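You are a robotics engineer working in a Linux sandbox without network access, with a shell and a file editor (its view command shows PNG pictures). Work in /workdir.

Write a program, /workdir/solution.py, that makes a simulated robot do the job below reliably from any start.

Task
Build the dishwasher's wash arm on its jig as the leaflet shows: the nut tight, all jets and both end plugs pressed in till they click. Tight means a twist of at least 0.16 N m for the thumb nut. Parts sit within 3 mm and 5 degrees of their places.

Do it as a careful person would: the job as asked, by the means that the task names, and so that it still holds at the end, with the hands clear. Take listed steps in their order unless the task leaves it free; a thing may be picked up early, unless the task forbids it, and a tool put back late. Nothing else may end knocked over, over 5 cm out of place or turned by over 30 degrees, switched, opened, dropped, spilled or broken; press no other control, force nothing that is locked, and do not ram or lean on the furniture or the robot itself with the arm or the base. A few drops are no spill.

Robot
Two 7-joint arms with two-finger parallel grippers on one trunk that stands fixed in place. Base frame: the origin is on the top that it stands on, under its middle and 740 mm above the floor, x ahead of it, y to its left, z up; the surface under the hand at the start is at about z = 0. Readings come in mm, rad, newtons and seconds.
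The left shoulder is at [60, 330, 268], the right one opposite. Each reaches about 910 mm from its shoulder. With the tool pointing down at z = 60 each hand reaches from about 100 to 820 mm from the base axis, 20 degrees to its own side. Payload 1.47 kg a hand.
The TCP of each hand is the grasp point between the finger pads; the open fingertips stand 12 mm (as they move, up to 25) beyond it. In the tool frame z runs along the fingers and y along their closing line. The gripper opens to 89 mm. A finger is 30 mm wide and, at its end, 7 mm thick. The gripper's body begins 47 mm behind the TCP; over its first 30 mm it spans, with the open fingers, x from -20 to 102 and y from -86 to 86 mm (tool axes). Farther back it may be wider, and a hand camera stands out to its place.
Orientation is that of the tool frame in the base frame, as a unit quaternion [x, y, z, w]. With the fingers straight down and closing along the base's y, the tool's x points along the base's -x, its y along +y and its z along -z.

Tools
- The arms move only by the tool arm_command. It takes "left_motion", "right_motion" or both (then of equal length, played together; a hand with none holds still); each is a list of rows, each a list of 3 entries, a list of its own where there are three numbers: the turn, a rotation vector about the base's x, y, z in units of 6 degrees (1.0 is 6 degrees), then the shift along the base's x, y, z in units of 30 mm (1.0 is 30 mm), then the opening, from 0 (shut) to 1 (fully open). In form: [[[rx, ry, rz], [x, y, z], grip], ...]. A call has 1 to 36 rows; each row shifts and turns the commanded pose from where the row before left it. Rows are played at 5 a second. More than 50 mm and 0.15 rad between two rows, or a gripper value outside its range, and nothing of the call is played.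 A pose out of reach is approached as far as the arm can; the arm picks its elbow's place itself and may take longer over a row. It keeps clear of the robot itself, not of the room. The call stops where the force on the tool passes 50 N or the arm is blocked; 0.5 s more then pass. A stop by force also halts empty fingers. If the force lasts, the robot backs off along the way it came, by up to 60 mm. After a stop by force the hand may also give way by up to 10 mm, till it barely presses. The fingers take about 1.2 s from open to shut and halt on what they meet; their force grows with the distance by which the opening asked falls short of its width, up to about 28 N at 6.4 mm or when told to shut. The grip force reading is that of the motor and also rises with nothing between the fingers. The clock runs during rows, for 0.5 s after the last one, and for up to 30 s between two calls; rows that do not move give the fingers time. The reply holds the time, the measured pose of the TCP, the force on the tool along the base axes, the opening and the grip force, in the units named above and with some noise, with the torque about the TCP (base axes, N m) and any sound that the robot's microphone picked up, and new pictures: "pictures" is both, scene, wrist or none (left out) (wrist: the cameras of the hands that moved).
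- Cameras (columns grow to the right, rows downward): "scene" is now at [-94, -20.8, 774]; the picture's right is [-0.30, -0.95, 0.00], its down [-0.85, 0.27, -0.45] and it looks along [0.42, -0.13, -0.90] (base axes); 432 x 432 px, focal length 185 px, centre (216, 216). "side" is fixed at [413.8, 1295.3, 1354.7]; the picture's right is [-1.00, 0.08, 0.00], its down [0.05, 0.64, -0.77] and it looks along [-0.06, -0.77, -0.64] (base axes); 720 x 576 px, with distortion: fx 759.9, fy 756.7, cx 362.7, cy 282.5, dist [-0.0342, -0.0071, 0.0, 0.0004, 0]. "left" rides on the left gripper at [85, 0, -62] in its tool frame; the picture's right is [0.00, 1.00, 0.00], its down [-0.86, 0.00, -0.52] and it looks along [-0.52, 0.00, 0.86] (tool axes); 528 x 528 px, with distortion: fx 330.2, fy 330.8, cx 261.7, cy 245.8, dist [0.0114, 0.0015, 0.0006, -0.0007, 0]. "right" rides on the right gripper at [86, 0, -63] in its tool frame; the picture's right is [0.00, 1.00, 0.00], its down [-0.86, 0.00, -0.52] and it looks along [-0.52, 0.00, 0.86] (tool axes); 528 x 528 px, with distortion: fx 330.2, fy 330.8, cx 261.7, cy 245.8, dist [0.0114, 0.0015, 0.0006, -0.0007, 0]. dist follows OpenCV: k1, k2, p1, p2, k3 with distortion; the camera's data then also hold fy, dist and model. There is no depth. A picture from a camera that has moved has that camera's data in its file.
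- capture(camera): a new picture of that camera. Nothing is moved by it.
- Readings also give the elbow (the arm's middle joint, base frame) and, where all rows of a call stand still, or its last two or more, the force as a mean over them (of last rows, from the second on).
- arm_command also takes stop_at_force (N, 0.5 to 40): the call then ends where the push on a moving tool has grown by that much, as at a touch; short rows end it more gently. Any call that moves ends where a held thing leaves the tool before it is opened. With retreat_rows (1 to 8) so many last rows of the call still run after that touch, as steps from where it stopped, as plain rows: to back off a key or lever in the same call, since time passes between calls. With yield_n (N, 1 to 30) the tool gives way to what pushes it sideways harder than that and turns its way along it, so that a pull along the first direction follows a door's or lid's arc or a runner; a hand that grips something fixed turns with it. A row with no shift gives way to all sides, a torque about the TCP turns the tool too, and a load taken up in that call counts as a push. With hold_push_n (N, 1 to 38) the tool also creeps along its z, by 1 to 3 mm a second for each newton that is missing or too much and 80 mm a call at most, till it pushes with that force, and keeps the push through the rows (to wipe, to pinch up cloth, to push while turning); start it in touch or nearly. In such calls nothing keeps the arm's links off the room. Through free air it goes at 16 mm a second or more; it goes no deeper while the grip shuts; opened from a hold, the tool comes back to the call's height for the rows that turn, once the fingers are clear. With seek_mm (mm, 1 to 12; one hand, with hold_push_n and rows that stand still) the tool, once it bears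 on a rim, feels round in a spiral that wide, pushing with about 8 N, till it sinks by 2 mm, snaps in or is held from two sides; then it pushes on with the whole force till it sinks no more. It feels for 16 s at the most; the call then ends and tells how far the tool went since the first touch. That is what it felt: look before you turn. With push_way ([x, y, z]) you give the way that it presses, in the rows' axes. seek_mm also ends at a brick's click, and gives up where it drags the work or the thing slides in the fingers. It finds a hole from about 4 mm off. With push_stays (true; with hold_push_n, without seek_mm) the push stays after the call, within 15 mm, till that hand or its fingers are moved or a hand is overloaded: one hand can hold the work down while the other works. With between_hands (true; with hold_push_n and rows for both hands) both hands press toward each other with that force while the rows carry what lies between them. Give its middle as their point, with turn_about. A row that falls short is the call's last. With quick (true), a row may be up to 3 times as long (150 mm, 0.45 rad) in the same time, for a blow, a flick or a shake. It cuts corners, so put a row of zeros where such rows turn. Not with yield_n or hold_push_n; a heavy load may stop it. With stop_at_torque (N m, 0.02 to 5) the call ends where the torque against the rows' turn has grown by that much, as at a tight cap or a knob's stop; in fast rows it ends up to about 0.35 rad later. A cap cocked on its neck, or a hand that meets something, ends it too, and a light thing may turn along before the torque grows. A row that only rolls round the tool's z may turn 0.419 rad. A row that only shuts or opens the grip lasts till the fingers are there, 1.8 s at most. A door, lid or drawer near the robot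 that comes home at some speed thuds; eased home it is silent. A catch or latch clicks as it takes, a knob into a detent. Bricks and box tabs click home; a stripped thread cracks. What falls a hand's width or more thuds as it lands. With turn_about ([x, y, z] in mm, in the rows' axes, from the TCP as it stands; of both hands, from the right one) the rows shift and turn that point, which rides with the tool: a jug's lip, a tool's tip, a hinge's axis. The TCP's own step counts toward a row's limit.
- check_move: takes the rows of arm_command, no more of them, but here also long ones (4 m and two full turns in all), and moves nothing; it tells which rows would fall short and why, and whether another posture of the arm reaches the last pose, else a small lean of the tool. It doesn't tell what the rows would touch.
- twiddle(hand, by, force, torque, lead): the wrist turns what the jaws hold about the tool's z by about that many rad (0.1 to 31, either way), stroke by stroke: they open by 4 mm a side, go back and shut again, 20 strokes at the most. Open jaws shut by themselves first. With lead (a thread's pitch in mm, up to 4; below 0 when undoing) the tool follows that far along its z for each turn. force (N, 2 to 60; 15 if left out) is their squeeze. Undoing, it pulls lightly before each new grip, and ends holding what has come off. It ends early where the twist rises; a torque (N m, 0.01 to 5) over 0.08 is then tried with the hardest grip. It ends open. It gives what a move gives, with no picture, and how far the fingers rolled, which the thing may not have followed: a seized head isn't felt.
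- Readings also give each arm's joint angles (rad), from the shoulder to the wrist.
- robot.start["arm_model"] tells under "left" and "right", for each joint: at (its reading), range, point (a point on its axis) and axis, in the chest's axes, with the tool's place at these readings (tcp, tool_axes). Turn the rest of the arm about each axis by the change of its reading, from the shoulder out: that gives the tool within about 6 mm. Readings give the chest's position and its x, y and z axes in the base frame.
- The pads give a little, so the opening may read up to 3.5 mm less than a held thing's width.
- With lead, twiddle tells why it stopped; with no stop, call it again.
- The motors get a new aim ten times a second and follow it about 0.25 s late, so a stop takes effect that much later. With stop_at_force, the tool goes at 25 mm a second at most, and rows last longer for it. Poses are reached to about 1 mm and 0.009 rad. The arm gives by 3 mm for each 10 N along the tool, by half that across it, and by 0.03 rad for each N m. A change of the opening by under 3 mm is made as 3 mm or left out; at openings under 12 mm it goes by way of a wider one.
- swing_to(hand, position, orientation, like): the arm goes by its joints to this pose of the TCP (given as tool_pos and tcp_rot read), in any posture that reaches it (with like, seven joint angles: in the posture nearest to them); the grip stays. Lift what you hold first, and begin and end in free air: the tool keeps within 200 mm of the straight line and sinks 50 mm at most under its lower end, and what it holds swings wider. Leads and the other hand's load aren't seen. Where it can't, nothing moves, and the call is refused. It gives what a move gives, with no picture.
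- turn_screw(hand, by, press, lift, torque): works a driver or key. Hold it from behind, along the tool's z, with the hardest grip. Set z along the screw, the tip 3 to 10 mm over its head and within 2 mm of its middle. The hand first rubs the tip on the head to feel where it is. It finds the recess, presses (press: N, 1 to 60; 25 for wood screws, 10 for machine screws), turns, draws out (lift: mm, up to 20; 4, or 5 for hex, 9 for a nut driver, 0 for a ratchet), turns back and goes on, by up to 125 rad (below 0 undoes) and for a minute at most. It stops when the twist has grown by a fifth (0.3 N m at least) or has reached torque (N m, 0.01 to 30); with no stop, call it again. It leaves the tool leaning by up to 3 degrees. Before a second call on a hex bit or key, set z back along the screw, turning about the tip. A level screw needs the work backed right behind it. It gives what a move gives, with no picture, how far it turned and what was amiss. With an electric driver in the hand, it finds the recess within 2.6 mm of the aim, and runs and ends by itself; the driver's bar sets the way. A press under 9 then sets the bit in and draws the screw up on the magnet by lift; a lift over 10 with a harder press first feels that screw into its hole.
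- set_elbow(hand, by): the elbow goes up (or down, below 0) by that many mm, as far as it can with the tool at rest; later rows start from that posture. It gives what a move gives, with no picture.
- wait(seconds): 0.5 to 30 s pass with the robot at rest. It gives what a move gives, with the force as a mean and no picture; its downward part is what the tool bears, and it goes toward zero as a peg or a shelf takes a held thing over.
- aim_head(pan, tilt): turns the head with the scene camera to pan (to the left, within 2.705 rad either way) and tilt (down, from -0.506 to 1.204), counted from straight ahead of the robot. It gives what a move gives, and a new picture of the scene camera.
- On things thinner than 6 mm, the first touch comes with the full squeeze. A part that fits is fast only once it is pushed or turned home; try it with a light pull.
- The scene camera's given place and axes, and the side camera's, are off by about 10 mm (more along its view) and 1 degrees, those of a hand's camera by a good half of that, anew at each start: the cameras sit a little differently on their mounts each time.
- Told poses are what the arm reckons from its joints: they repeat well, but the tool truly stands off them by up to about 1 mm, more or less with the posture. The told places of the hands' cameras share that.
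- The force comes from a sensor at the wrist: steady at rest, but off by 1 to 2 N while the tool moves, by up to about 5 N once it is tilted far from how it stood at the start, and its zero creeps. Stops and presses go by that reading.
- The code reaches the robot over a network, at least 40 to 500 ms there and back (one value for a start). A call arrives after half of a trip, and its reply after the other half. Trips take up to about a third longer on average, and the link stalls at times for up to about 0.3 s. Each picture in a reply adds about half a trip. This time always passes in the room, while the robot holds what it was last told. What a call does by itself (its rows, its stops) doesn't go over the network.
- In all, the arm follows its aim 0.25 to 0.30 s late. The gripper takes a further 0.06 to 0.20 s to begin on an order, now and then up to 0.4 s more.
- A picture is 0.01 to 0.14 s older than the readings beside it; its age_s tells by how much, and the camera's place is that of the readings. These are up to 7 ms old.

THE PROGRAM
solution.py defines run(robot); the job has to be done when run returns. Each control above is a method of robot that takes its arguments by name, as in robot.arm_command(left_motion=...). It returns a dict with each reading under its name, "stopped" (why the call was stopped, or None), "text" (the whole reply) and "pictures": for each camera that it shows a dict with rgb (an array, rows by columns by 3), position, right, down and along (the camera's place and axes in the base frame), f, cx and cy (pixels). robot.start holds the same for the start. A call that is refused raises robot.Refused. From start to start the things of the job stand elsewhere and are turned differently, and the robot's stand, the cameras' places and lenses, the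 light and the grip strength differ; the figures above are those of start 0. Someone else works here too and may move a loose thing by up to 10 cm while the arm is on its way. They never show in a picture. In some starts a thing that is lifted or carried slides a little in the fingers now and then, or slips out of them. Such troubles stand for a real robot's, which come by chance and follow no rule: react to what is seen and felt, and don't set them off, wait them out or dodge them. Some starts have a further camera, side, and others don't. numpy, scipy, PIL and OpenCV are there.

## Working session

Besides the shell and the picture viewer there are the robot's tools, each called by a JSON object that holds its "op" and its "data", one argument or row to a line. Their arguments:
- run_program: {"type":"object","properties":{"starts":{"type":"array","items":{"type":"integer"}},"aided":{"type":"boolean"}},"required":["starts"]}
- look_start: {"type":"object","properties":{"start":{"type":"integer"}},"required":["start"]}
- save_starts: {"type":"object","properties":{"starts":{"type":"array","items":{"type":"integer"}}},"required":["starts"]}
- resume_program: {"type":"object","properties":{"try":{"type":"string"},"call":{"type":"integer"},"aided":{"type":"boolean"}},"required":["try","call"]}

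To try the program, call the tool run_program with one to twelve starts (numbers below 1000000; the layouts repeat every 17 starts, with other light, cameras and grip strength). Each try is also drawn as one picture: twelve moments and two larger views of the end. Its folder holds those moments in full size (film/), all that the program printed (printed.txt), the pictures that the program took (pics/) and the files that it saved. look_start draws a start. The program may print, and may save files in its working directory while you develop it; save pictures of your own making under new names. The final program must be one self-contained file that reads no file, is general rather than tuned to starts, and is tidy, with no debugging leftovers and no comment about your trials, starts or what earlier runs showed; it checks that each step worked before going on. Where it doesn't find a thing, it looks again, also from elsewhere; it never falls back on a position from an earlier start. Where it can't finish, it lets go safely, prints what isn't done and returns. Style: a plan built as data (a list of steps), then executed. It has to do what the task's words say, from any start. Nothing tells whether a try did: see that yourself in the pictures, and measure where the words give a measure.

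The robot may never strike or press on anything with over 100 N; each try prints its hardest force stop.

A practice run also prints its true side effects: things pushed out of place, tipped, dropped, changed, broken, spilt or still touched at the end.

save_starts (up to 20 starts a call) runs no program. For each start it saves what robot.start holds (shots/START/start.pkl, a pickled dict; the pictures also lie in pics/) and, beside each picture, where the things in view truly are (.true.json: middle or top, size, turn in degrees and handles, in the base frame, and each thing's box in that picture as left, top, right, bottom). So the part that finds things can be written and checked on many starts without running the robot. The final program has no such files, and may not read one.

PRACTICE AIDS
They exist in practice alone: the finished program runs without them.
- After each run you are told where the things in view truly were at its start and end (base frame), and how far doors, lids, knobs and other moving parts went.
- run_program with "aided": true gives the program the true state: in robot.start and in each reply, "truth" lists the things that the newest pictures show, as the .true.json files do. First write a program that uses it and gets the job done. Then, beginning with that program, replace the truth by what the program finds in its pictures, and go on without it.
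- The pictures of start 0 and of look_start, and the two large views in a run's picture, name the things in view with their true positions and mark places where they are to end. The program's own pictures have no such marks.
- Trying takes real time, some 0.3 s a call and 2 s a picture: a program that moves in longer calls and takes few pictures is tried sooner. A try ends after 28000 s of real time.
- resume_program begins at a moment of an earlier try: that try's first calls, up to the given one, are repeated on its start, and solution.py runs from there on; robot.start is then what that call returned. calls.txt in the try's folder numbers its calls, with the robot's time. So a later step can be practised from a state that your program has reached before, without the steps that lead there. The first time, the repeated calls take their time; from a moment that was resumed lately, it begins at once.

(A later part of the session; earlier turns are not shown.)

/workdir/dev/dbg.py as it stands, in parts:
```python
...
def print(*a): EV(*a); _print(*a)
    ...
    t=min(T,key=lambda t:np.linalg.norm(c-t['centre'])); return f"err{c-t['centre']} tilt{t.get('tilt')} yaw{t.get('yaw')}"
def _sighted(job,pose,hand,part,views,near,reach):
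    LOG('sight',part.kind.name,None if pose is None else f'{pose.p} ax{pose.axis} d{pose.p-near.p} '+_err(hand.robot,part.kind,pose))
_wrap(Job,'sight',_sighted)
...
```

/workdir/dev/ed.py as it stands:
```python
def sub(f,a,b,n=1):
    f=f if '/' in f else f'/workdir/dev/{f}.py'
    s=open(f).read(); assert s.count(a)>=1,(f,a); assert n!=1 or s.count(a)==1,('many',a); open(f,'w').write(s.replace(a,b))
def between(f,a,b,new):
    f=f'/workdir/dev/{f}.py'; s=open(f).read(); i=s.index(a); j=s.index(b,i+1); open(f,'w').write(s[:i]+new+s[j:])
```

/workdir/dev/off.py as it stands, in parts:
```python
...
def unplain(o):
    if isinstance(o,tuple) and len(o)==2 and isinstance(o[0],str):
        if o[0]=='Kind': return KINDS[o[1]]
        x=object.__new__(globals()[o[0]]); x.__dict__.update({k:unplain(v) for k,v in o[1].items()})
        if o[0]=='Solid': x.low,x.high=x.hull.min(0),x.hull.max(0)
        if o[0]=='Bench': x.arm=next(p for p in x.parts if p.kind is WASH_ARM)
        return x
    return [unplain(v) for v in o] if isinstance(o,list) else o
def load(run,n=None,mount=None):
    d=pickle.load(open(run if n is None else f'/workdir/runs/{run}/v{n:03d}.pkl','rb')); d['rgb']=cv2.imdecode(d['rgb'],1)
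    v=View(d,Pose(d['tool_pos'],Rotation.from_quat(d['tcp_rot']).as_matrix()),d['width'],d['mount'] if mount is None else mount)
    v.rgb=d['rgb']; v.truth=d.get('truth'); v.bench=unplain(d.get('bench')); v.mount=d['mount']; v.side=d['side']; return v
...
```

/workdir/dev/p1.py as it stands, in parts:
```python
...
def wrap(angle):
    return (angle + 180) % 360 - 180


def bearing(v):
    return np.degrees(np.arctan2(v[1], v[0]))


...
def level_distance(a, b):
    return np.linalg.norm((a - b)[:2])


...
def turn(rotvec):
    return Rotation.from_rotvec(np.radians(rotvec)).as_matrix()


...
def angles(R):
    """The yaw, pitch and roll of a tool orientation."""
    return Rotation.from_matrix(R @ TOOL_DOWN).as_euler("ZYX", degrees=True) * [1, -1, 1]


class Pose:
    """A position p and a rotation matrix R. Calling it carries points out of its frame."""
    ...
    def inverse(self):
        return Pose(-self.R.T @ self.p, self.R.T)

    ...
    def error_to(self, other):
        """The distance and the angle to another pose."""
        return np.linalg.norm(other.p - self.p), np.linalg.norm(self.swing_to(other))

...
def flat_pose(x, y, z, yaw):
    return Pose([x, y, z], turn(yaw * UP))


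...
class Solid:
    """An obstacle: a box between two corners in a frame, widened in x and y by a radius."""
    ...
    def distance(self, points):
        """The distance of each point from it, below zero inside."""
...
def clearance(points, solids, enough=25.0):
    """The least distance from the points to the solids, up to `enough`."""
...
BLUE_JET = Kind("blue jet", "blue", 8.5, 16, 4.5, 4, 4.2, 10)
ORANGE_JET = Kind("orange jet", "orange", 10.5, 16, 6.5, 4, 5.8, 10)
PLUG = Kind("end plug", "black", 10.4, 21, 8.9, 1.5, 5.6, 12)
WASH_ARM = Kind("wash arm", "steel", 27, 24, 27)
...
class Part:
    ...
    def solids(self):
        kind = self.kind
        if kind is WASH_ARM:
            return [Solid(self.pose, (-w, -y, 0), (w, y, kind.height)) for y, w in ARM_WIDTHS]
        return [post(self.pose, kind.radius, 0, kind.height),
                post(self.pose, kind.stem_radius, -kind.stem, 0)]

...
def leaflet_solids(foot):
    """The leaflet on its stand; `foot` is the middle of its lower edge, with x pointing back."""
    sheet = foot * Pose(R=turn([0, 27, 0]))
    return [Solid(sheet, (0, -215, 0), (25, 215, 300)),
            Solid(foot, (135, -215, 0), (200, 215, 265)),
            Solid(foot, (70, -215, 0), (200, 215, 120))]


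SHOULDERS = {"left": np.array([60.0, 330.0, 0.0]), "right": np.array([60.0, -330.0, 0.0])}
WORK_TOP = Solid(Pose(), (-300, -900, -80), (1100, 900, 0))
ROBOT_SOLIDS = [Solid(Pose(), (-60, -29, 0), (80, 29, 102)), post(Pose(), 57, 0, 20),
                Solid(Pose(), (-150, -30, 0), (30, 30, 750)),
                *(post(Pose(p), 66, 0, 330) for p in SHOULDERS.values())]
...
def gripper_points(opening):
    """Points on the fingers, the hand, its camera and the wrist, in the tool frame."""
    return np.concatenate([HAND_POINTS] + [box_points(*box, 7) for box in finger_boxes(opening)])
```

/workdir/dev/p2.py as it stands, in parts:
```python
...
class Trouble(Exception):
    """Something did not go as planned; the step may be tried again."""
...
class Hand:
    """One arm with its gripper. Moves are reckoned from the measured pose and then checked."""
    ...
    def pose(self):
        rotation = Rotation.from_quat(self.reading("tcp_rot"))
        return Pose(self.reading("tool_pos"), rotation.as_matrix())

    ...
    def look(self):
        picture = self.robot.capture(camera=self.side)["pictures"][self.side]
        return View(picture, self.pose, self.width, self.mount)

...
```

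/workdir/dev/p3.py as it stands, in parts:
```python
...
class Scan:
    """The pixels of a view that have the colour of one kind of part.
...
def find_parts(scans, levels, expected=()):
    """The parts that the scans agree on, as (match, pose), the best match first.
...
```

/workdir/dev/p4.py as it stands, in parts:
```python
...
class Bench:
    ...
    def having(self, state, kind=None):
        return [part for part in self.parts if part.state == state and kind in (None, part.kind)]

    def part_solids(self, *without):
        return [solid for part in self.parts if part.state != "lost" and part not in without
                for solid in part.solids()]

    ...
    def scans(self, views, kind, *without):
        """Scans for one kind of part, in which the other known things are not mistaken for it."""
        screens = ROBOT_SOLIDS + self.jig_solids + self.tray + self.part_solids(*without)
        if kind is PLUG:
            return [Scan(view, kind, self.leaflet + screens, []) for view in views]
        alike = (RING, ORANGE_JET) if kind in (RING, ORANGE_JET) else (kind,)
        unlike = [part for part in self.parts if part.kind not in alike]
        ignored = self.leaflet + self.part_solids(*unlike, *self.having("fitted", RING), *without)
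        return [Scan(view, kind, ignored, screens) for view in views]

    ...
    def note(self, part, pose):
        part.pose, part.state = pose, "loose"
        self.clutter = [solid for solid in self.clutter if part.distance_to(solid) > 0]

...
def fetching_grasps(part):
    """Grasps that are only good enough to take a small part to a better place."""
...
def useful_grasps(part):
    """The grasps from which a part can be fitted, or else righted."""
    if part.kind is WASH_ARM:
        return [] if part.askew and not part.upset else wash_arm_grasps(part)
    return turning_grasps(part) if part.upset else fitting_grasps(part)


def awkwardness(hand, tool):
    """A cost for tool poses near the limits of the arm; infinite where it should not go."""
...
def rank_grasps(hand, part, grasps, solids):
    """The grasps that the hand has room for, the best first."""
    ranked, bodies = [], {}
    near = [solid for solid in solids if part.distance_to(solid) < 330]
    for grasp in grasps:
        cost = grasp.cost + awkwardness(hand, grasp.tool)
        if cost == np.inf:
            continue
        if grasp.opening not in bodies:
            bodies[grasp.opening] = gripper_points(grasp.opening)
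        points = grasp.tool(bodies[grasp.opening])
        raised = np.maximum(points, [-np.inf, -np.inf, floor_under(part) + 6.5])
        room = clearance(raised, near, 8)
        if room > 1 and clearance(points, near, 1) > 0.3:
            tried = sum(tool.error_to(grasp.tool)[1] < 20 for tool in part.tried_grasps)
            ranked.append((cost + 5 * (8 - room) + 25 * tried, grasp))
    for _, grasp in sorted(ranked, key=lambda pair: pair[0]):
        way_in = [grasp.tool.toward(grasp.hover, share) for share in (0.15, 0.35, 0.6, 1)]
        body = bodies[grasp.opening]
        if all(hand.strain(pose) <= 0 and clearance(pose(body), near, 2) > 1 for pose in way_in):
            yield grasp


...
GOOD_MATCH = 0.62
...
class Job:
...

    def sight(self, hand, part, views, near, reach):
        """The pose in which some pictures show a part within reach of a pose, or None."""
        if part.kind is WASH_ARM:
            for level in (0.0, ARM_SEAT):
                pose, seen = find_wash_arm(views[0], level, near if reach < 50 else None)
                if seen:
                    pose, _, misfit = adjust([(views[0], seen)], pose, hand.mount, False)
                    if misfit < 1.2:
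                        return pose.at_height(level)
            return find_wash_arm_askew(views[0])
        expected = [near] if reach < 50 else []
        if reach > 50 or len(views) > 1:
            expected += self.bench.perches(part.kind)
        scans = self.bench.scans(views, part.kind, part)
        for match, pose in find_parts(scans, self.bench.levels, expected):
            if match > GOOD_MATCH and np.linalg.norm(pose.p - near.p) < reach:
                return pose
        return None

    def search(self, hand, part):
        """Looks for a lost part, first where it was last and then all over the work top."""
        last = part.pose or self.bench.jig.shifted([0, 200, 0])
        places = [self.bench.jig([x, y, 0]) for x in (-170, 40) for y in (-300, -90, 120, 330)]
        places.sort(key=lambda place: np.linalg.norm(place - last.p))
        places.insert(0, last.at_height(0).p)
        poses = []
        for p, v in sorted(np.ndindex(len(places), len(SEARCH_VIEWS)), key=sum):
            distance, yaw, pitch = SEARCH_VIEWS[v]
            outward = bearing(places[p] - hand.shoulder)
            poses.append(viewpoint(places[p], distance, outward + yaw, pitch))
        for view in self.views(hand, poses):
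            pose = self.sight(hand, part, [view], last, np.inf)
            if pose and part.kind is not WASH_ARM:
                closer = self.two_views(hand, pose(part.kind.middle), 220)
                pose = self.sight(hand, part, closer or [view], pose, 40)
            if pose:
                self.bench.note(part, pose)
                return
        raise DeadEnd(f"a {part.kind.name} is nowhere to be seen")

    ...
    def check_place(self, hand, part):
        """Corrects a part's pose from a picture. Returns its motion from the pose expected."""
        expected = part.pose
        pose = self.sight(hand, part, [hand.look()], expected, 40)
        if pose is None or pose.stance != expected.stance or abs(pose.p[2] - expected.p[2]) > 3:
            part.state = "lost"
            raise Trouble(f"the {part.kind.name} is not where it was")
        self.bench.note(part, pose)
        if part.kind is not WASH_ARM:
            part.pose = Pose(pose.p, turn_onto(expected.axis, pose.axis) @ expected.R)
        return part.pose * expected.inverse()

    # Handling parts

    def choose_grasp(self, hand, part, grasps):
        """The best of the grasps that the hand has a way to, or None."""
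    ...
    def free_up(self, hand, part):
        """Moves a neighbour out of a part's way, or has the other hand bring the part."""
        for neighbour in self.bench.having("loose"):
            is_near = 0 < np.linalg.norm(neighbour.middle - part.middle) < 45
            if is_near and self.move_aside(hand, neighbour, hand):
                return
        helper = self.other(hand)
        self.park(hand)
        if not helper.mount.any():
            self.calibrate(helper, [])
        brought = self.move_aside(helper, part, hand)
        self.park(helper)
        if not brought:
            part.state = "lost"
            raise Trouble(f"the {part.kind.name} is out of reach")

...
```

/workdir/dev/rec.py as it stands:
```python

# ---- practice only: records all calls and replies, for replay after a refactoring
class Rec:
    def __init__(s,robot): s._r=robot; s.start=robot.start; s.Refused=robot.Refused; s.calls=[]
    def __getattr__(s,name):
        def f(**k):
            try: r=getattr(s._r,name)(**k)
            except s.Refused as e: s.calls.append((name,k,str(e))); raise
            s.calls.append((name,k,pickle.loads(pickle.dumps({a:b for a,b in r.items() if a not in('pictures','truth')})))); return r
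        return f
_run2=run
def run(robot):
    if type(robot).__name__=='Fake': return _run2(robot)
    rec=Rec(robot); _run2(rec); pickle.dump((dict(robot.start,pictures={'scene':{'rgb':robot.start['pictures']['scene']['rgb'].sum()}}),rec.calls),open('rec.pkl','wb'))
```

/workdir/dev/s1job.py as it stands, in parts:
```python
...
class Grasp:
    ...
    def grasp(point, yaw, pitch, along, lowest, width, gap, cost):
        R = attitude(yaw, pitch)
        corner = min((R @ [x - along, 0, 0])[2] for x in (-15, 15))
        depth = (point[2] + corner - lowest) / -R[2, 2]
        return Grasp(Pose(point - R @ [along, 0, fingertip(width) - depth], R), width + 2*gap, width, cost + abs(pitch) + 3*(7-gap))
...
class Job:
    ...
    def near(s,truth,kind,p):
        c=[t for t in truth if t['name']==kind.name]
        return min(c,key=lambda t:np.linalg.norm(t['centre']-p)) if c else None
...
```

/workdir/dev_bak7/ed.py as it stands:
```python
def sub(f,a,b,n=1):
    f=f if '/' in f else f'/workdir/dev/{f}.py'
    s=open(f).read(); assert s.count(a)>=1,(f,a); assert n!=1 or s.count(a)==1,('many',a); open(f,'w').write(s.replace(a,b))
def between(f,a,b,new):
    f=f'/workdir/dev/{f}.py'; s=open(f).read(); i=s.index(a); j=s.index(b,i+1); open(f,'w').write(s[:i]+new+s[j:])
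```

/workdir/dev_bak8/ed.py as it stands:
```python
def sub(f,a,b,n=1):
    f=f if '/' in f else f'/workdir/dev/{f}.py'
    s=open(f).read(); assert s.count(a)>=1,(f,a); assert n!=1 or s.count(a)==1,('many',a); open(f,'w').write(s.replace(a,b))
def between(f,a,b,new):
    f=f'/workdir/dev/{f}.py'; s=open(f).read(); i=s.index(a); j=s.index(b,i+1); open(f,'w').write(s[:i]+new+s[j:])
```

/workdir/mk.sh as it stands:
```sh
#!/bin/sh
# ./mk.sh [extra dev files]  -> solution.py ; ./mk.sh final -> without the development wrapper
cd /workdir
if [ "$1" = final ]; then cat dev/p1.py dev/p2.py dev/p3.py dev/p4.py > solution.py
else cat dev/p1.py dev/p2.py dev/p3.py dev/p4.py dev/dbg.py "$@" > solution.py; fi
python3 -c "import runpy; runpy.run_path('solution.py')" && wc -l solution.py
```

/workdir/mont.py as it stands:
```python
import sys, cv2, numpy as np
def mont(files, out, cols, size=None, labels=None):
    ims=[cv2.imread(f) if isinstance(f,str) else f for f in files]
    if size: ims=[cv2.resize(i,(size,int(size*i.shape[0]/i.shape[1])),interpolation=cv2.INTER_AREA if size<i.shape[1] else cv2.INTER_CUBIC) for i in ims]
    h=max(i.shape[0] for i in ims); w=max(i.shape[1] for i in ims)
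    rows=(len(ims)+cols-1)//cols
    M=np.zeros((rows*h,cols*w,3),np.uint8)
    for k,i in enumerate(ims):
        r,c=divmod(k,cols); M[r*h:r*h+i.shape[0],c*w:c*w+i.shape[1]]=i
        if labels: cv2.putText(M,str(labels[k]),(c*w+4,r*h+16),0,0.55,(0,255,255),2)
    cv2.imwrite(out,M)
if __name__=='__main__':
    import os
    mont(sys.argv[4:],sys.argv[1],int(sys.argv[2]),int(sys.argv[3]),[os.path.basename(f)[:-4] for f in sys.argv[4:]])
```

View /workdir/v/a.png

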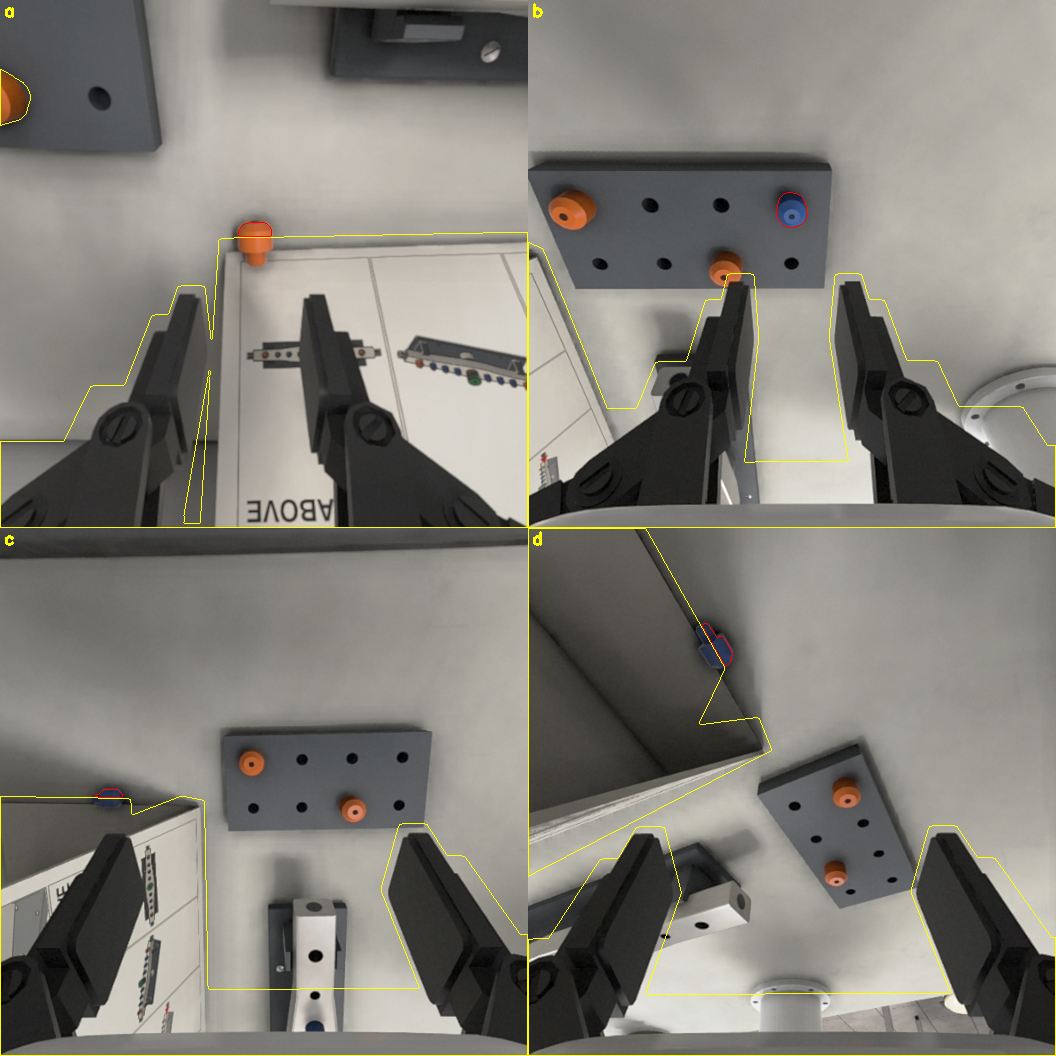

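```bash
cd /workdir && mkdir -p tidy && cp dev/p[1-4].py tidy/ && python3 - <<'E'
exec(open('/workdir/dev/ed.py').read())
sub('p1','''    """The leaflet on its stand; `foot` is the middle of its lower edge, with x pointing back."""
    sheet = foot * Pose(R=turn([0, 27, 0]))
    return [Solid(sheet, (0, -215, 0), (25, 215, 300)),
''','''    """The leaflet's printed part, its blank lower edge and its stand.

    `foot` is the middle of the lower edge, with x pointing back.
    """
    sheet = foot * Pose(R=turn([0, 27, 0]))
    return [Solid(sheet, (0, -215, 30), (25, 215, 300)), Solid(sheet, (0, -215, 0), (25, 215, 30)),
''')
sub('p4','''        screens = ROBOT_SOLIDS + self.jig_solids + self.tray + self.part_solids(*without)
        if kind is PLUG:
            return [Scan(view, kind, self.leaflet + screens, []) for view in views]
''','''        printed, stand = self.leaflet[:1], self.leaflet[1:]
        screens = ROBOT_SOLIDS + self.jig_solids + self.tray + stand + self.part_solids(*without)
        if kind is PLUG:
            return [Scan(view, kind, printed + screens, []) for view in views]
''')
sub('p4','ignored = self.leaflet + self.part_solids(*unlike','ignored = printed + self.part_solids(*unlike')
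sub('p4','''    def sight(self, hand, part, views, near, reach):
        """The pose in which some pictures show a part within reach of a pose, or None."""
''','''    def sight(self, hand, part, views, near=None):
        """The pose in which some pictures show a part, or None.

        Without a pose that it must be `near`, a fair likeness anywhere will do.
        """
''')
sub('p4','near if reach < 50 else None','near')
sub('p4','''        expected = [near] if reach < 50 else []
        if reach > 50 or len(views) > 1:''','''        expected = [near] if near else []
        if not near or len(views) > 1:''')
sub('p4','if match > GOOD_MATCH and np.linalg.norm(pose.p - near.p) < reach:','if not near or (match > GOOD_MATCH and np.linalg.norm(pose.p - near.p) < 40):')
sub('p4','[view], last, np.inf)','[view])')
sub('p4','closer or [view], pose, 40)','closer or [view], pose)')
sub('p4','[hand.look()], expected, 40)','[hand.look()], expected)')
sub('p4','''        if room > 1 and clearance(points, near, 1) > 0.3:
            tried = sum(tool.error_to(grasp.tool)[1] < 20 for tool in part.tried_grasps)
''','''        tried = sum(tool.error_to(grasp.tool)[1] < 20 for tool in part.tried_grasps)
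        if room > 1 and clearance(points, near, 1) > 0.3 and tried < 4:
''')
sub('p4','"""The grasps that the hand has room for, the best first."""','"""The grasps that the hand has room for and has not often tried in vain, the best first."""')
sub('p4','''        if not brought:
            part.state = "lost"
''','''        if not brought:
            part.state, part.tried_grasps = "lost", []
''')
sub('dbg',"def _sighted(job,pose,hand,part,views,near,reach):","def _sighted(job,pose,hand,part,views,near=None,reach=None):")
sub('dbg',"d{pose.p-near.p} ","d{near and pose.p-near.p} ")
E
cat > dev/t27.py <<'E'
exec(open('/workdir/dev/off.py').read())
def releaf(b):
    if len(b.leaflet)==3: b.leaflet=leaflet_solids(b.leaflet[1].local.inverse())
for run,ns,kind in (('028_start46',(432,450),ORANGE_JET),('028_start53',(322,326,330,333,336,342,346),BLUE_JET)):
  for n in ns:
    v=load(run,n); b=v.bench; releaf(b)
    part=max(b.having("loose",kind)+b.having("lost",kind),key=lambda p:p.pose.p[0]+1000*(p.state=="lost"))
    r=find_parts(b.scans([v],kind,part),b.levels,[part.pose] if part.state=='loose' else [])
    print(run,n,[(round(m,2),p.p,p.axis) for m,p in r])
    if r and n in (333,432):
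        part.pose=r[0][1]; part.tried_grasps=[]
        h=Hand(None,'right',{})
        for name,g in (('use',useful_grasps(part)),('fetch',fetching_grasps(part))):
            L=list(rank_grasps(h,part,g,b.solids(part))); print('  ',name,len(L),[angles(x.tool.R).round() for x in L[:3]])
E
python3 dev/t27.py; cat dev/t15.py
```

```text
028_start46 432 [(np.float64(0.94), array([ 509.8, -443.9,   16. ]), array([ 0., -0., -1.]))]
   use 0 []
   fetch 2 [array([ 0., -0.,  0.]), array([ 0., -0.,  0.])]
028_start46 450 [(np.float64(0.94), array([ 509.6 , -443.79,   16.  ]), array([ 0., -0., -1.]))]
028_start53 322 [(np.float64(0.96), array([ 568.8 , -527.45,    8.5 ]), array([-1.  , -0.06,  0.  ]))]
028_start53 326 []
028_start53 330 [(np.float64(0.96), array([ 569.01, -527.42,    8.5 ]), array([-1.  , -0.08,  0.  ]))]
028_start53 333 [(np.float64(0.96), array([ 568.31, -527.97,    8.5 ]), array([-1.  ,  0.03,  0.  ]))]
   use 0 []
   fetch 0 []
028_start53 336 [(np.float64(0.6), array([ 569.22, -528.31,    8.5 ]), array([-1.  , -0.05,  0.  ]))]
028_start53 342 []
028_start53 346 [(np.float64(0.98), array([ 569.57, -526.92,    8.5 ]), array([-1.  , -0.09,  0.  ]))]
# replay of the hover check on saved views
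exec(open('/workdir/dev/off.py').read())
from multiprocessing import Pool
def one(f):
    v=load(f); b=v.bench
    if b.jig is None or not v.truth: return []
    if not hasattr(b,'wall'): b.wall=[]
    aim=v.tool.p+APPROACH*v.tool.axis
    c=[p for p in b.having('loose') if p.kind is not WASH_ARM and np.linalg.norm(p.middle-aim)<35]
    if not c: return []
    part=min(c,key=lambda p:np.linalg.norm(p.middle-aim))
    T=[t for t in v.truth if t['name']==part.kind.name]
    if not T: return []
    t=min(T,key=lambda t:np.linalg.norm(part.middle-t['centre']))
    job=object.__new__(Job); job.bench=b
    pose=job.sight(None,part,[v],part.pose,40)
    was=np.linalg.norm(part.middle-t['centre'])
    if pose is None: return [(f[14:],part.kind.name,round(was,1),None,None,None)]
    return [(f[14:],part.kind.name,round(was,1),round(np.linalg.norm(pose(part.kind.middle)-t['centre']),1),round(pose.p[2]-part.pose.p[2],1),round(pose.axis@part.pose.axis,2))]
fs=sorted(sum([glob.glob('/workdir/runs/'+g+'/v*.pkl') for g in sys.argv[1:]],[]))
with Pool(8) as P: R=sum(P.map(one,fs),[])
bad=[r for r in R if r[2]<8 and (r[3] is None or r[3]>3 or abs(r[4])>3 or r[5]<0.9)]
print(len(R),'views; bad',len(bad),'median err',np.median([r[3] for r in R if r[3] is not None]))
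seen={}
for r in bad:
    k=(r[0].split('/')[0],r[1]); seen[k]=seen.get(k,0)+1
    if seen[k]<=2: print(*r)
```

```bash
cd /workdir && python3 - <<'E'
import json,glob
f=sorted(glob.glob('shots/2/pics/*scene*.true.json')+glob.glob('shots/2/*scene*.true.json'))
d=json.load(open(f[0])); L=d if isinstance(d,list) else d.get('things',d)
print([t for t in L if 'leaflet' in t['name']])
E
cat > dev/t28.py <<'E'
exec(open('/workdir/dev/off.py').read())
E=[]
for d in sorted(glob.glob('/workdir/runs/02[578]_start*')):
    fs=sorted(glob.glob(d+'/v*.pkl')); T=None
    for f in fs[:11]:
        r=pickle.load(open(f,'rb')); T=next((t for t in r['truth'] or [] if 'leaflet' in t['name']),T)
    b=unplain(pickle.load(open(fs[11],'rb'))['bench']); foot=b.leaflet[-1].local.inverse()
    if T: E.append([*foot.inverse()(np.array(T['centre'],float))[:2],wrap(bearing(foot.R[:,0])-T['yaw']-90)])
E=np.array(E); print(len(E),E.mean(0),E.std(0),E.min(0),E.max(0))
v=load('028_start53',333); b=v.bench; foot=b.leaflet[-1].local.inverse(); print(foot.inverse()([566,-528,9.]))
t=[t for t in v.truth if 'leaflet' in t['name']][0]; print(flat_pose(*t['centre'],t['yaw']+90).inverse()([566,-528,9.]))
E
python3 dev/t28.py
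```

```text
[{'name': 'wash arm leaflet', 'centre': [586.0, -311.0, 133.0], 'size': [420.0, 193.0, 265.0], 'yaw': -92.0, 'tilt': 0, 'foot_top_z': [0.0, 265.0], 'box': [157, 123, 241, 199]}]
26 [97.22 -0.21 -0.39] [1.21 0.93 0.49] [95.4  -1.88 -1.37] [100.17   1.74   0.29]
[  86.2  -219.21    9.  ]
[ -12.41 -217.57 -124.  ]
```

```bash
cd /workdir && python3 - <<'E'
exec(open('/workdir/dev/ed.py').read())
between('p1','''    return [Solid(sheet, (0, -215, 30)''','''SHOULDERS = ''','''    boxes = ((sheet, 0, 25, 30, 300), (sheet, 0, 25, 0, 30), (foot, 135, 200, 0, 265),
             (foot, 70, 200, 0, 120))
    return [Solid(frame, (front, -213, bottom), (back, 213, top))
            for frame, front, back, bottom, top in boxes]


''')
between('p4','''        """Corrects a part's pose from a picture.''','''        self.bench.note(part, pose)
        if part.kind is not WASH_ARM:''','''        """Corrects a part's pose from a picture. Returns its motion from the pose expected.

        An upset part that rests aslant may seem to lie otherwise from here. If it has been
        measured anew since the last try and is still there, that measurement stands.
        """
        expected = part.pose
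        pose = self.sight(hand, part, [hand.look()], expected)
        if pose is None or pose.stance != expected.stance or abs(pose.p[2] - expected.p[2]) > 3:
            still_there = pose and level_distance(pose(part.kind.middle), part.middle) < 8
            if still_there and part.upset and len(part.tried_grasps) > 1:
                return Pose()
            part.state = "lost"
            raise Trouble(f"the {part.kind.name} is not where it was")
''')
sub('t15','job.sight(None,part,[v],part.pose,40)','job.sight(None,part,[v],part.pose)')
sub('t15',"    if not hasattr(b,'wall')","    if b.leaflet: b.leaflet=leaflet_solids(b.leaflet[-1].local.inverse())\n    if not hasattr(b,'wall')")
sub('t15','Pool(8)','Pool(2)')
sub('t27','if len(b.leaflet)==3: b.leaflet=leaflet_solids(b.leaflet[1]','if 1: b.leaflet=leaflet_solids(b.leaflet[-1]')
E
python3 dev/t27.py | grep -A2 ' 333\| 432'; time python3 dev/t15.py '025*' '027*' '028*'
```

```text
028_start46 432 [(np.float64(0.94), array([ 509.76, -443.87,   16.  ]), array([ 0., -0., -1.]))]
   use 0 []
   fetch 2 [array([ 0., -0.,  0.]), array([ 0., -0.,  0.])]
--
028_start53 333 [(np.float64(0.96), array([ 568.29, -527.94,    8.5 ]), array([-1.  ,  0.03,  0.  ]))]
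   use 0 []
   fetch 0 []
489 views; bad 25 median err 0.8
025_start75/v241.pkl blue jet 5.0 4.8 0.0 0.95
025_start75/v248.pkl blue jet 4.8 2.0 7.5 -0.0
027_start62/v247.pkl blue jet 2.6 5.1 -7.5 0.0
027_start62/v263.pkl blue jet 4.6 4.6 0.0 1.0
027_start67/v472.pkl orange jet 1.3 3.4 0.0 1.0
028_start46/v254.pkl blue jet 1.2 None None None
028_start46/v432.pkl orange jet 2.5 0.8 5.5 -0.0
028_start46/v450.pkl orange jet 2.5 0.6 5.5 -0.0
real	0m58.702s
user	1m50.564s
sys	0m3.960s
```

```bash
cd /workdir && cat > dev/t29.py <<'E'
exec(open('/workdir/dev/off.py').read())
v=load('028_start53',333); b=v.bench; b.leaflet=leaflet_solids(b.leaflet[-1].local.inverse())
part=b.having('lost',BLUE_JET)[0]; part.tried_grasps=[]; part.pose=find_parts(b.scans([v],BLUE_JET,part),b.levels)[0][1]
h=Hand(None,'right',{}); S=b.solids(part); R=[]
for g in fetching_grasps(part):
    P=g.tool(gripper_points(g.opening)); d=[s.distance(P).min() for s in S]; k=int(np.argmin(d))
    R.append((min(d),angles(g.tool.R).round(),awkwardness(h,g.tool),k,g.tool.inverse()(P[S[k].distance(P).argmin()]).round(),round(g.opening)))
for r in sorted(R,key=lambda r:-r[0])[:14]: print(*r)
print(len(ROBOT_SOLIDS),len(b.jig_solids))
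v=load('028_start46',254); print([t for t in v.truth if t['name']=='blue jet' and t.get('tilt')])
E
python3 dev/t29.py
```

```text
-11.894572718055883 [58. 20. -0.] 0 14 [-17.  41. -35.] 34
-12.10248406136185 [58. 20. -0.] 0 14 [-17.  43. -31.] 34
-12.187470799268908 [73. 20.  0.] 0 14 [-58.   5. -96.] 41
-12.187470799268908 [73. 20.  0.] 0 14 [-58.   5. -96.] 34
-12.257964088631127 [58. 20. -0.] 0 14 [-17.  39. -39.] 41
-12.372460369024168 [58. 20. -0.] 0 14 [-38.  21. -77.] 41
-12.372460369024168 [58. 20. -0.] 0 14 [-38.  21. -77.] 34
-12.379859629598798 [73. 20.  0.] 0 14 [-48.  15. -78.] 41
-12.379859629598798 [73. 20.  0.] 0 14 [-48.  15. -78.] 34
-12.393311866396914 [73. 20.  0.] 0 14 [-58.  15. -78.] 41
-12.393311866396914 [73. 20.  0.] 0 14 [-58.  15. -78.] 34
-12.39836511149224 [58. 20. -0.] 0 14 [-17.  40. -36.] 41
-12.471560142806254 [43. 20.  0.] 0 14 [-17.  44. -39.] 38
-12.749825244132467 [-152.  -62.    0.] 14.690296541504722 17 [ 15. -18.  25.] 36
5 9
[{'name': 'blue jet', 'centre': [390.0, -454.0, 9.0], 'size': [17.0, 17.0, 26.0], 'yaw': -55.0, 'tilt': 90, 'foot_top_z': [-3.0, 21.0]}]
```

```bash
cd /workdir && cat > dev/lint.py <<'E'
import ast,re,collections,symtable,builtins
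s=open('/workdir/solution.py').read(); t=ast.parse(s); top=symtable.symtable(s,'s','exec')
G={x.get_name() for x in top.get_symbols() if x.is_assigned() or x.is_imported() or x.is_namespace()}|set(dir(builtins))
def walk(tb):
    for x in tb.get_symbols():
        if x.is_global() and x.is_referenced() and x.get_name() not in G: print('undefined',x.get_name(),tb.get_name())
    for c in tb.get_children(): walk(c)
walk(top)
names=collections.Counter(re.findall(r'[A-Za-z_]\w*',s)); defs=set()
for n in ast.walk(t):
    if isinstance(n,(ast.FunctionDef,ast.ClassDef)): defs.add(n.name)
    elif isinstance(n,ast.Name) and isinstance(n.ctx,ast.Store): defs.add(n.id)
    elif isinstance(n,ast.alias): defs.add(n.asname or n.name)
    elif isinstance(n,ast.Attribute) and isinstance(n.ctx,ast.Store): defs.add(n.attr)
print('unused',[d for d in defs if names[d]<2])
print('attrs',sorted({n.attr for n in ast.walk(t) if isinstance(n,ast.Attribute) and isinstance(n.value,ast.Name) and n.value.id in('self','hand','part','bench','view','scan','kind','grasp','job','Job')}-defs))
print('long',[i+1 for i,l in enumerate(s.split('\n')) if len(l)>100 or l!=l.rstrip()])
E
./mk.sh final; python3 dev/lint.py; echo "INJ=\"CHANCE={'blue jet':0.3,'orange jet':0.5,'end plug':0.4,'bearing ring':0.15,'thumb nut':0.15}; MOST=4\"" > dev/injjet.py; ./mk.sh dev/injjet.py dev/inj.py
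```

```text
2019 solution.py
unused ['run', '__mul__', '__call__']
attrs []
long []
2122 solution.py
```

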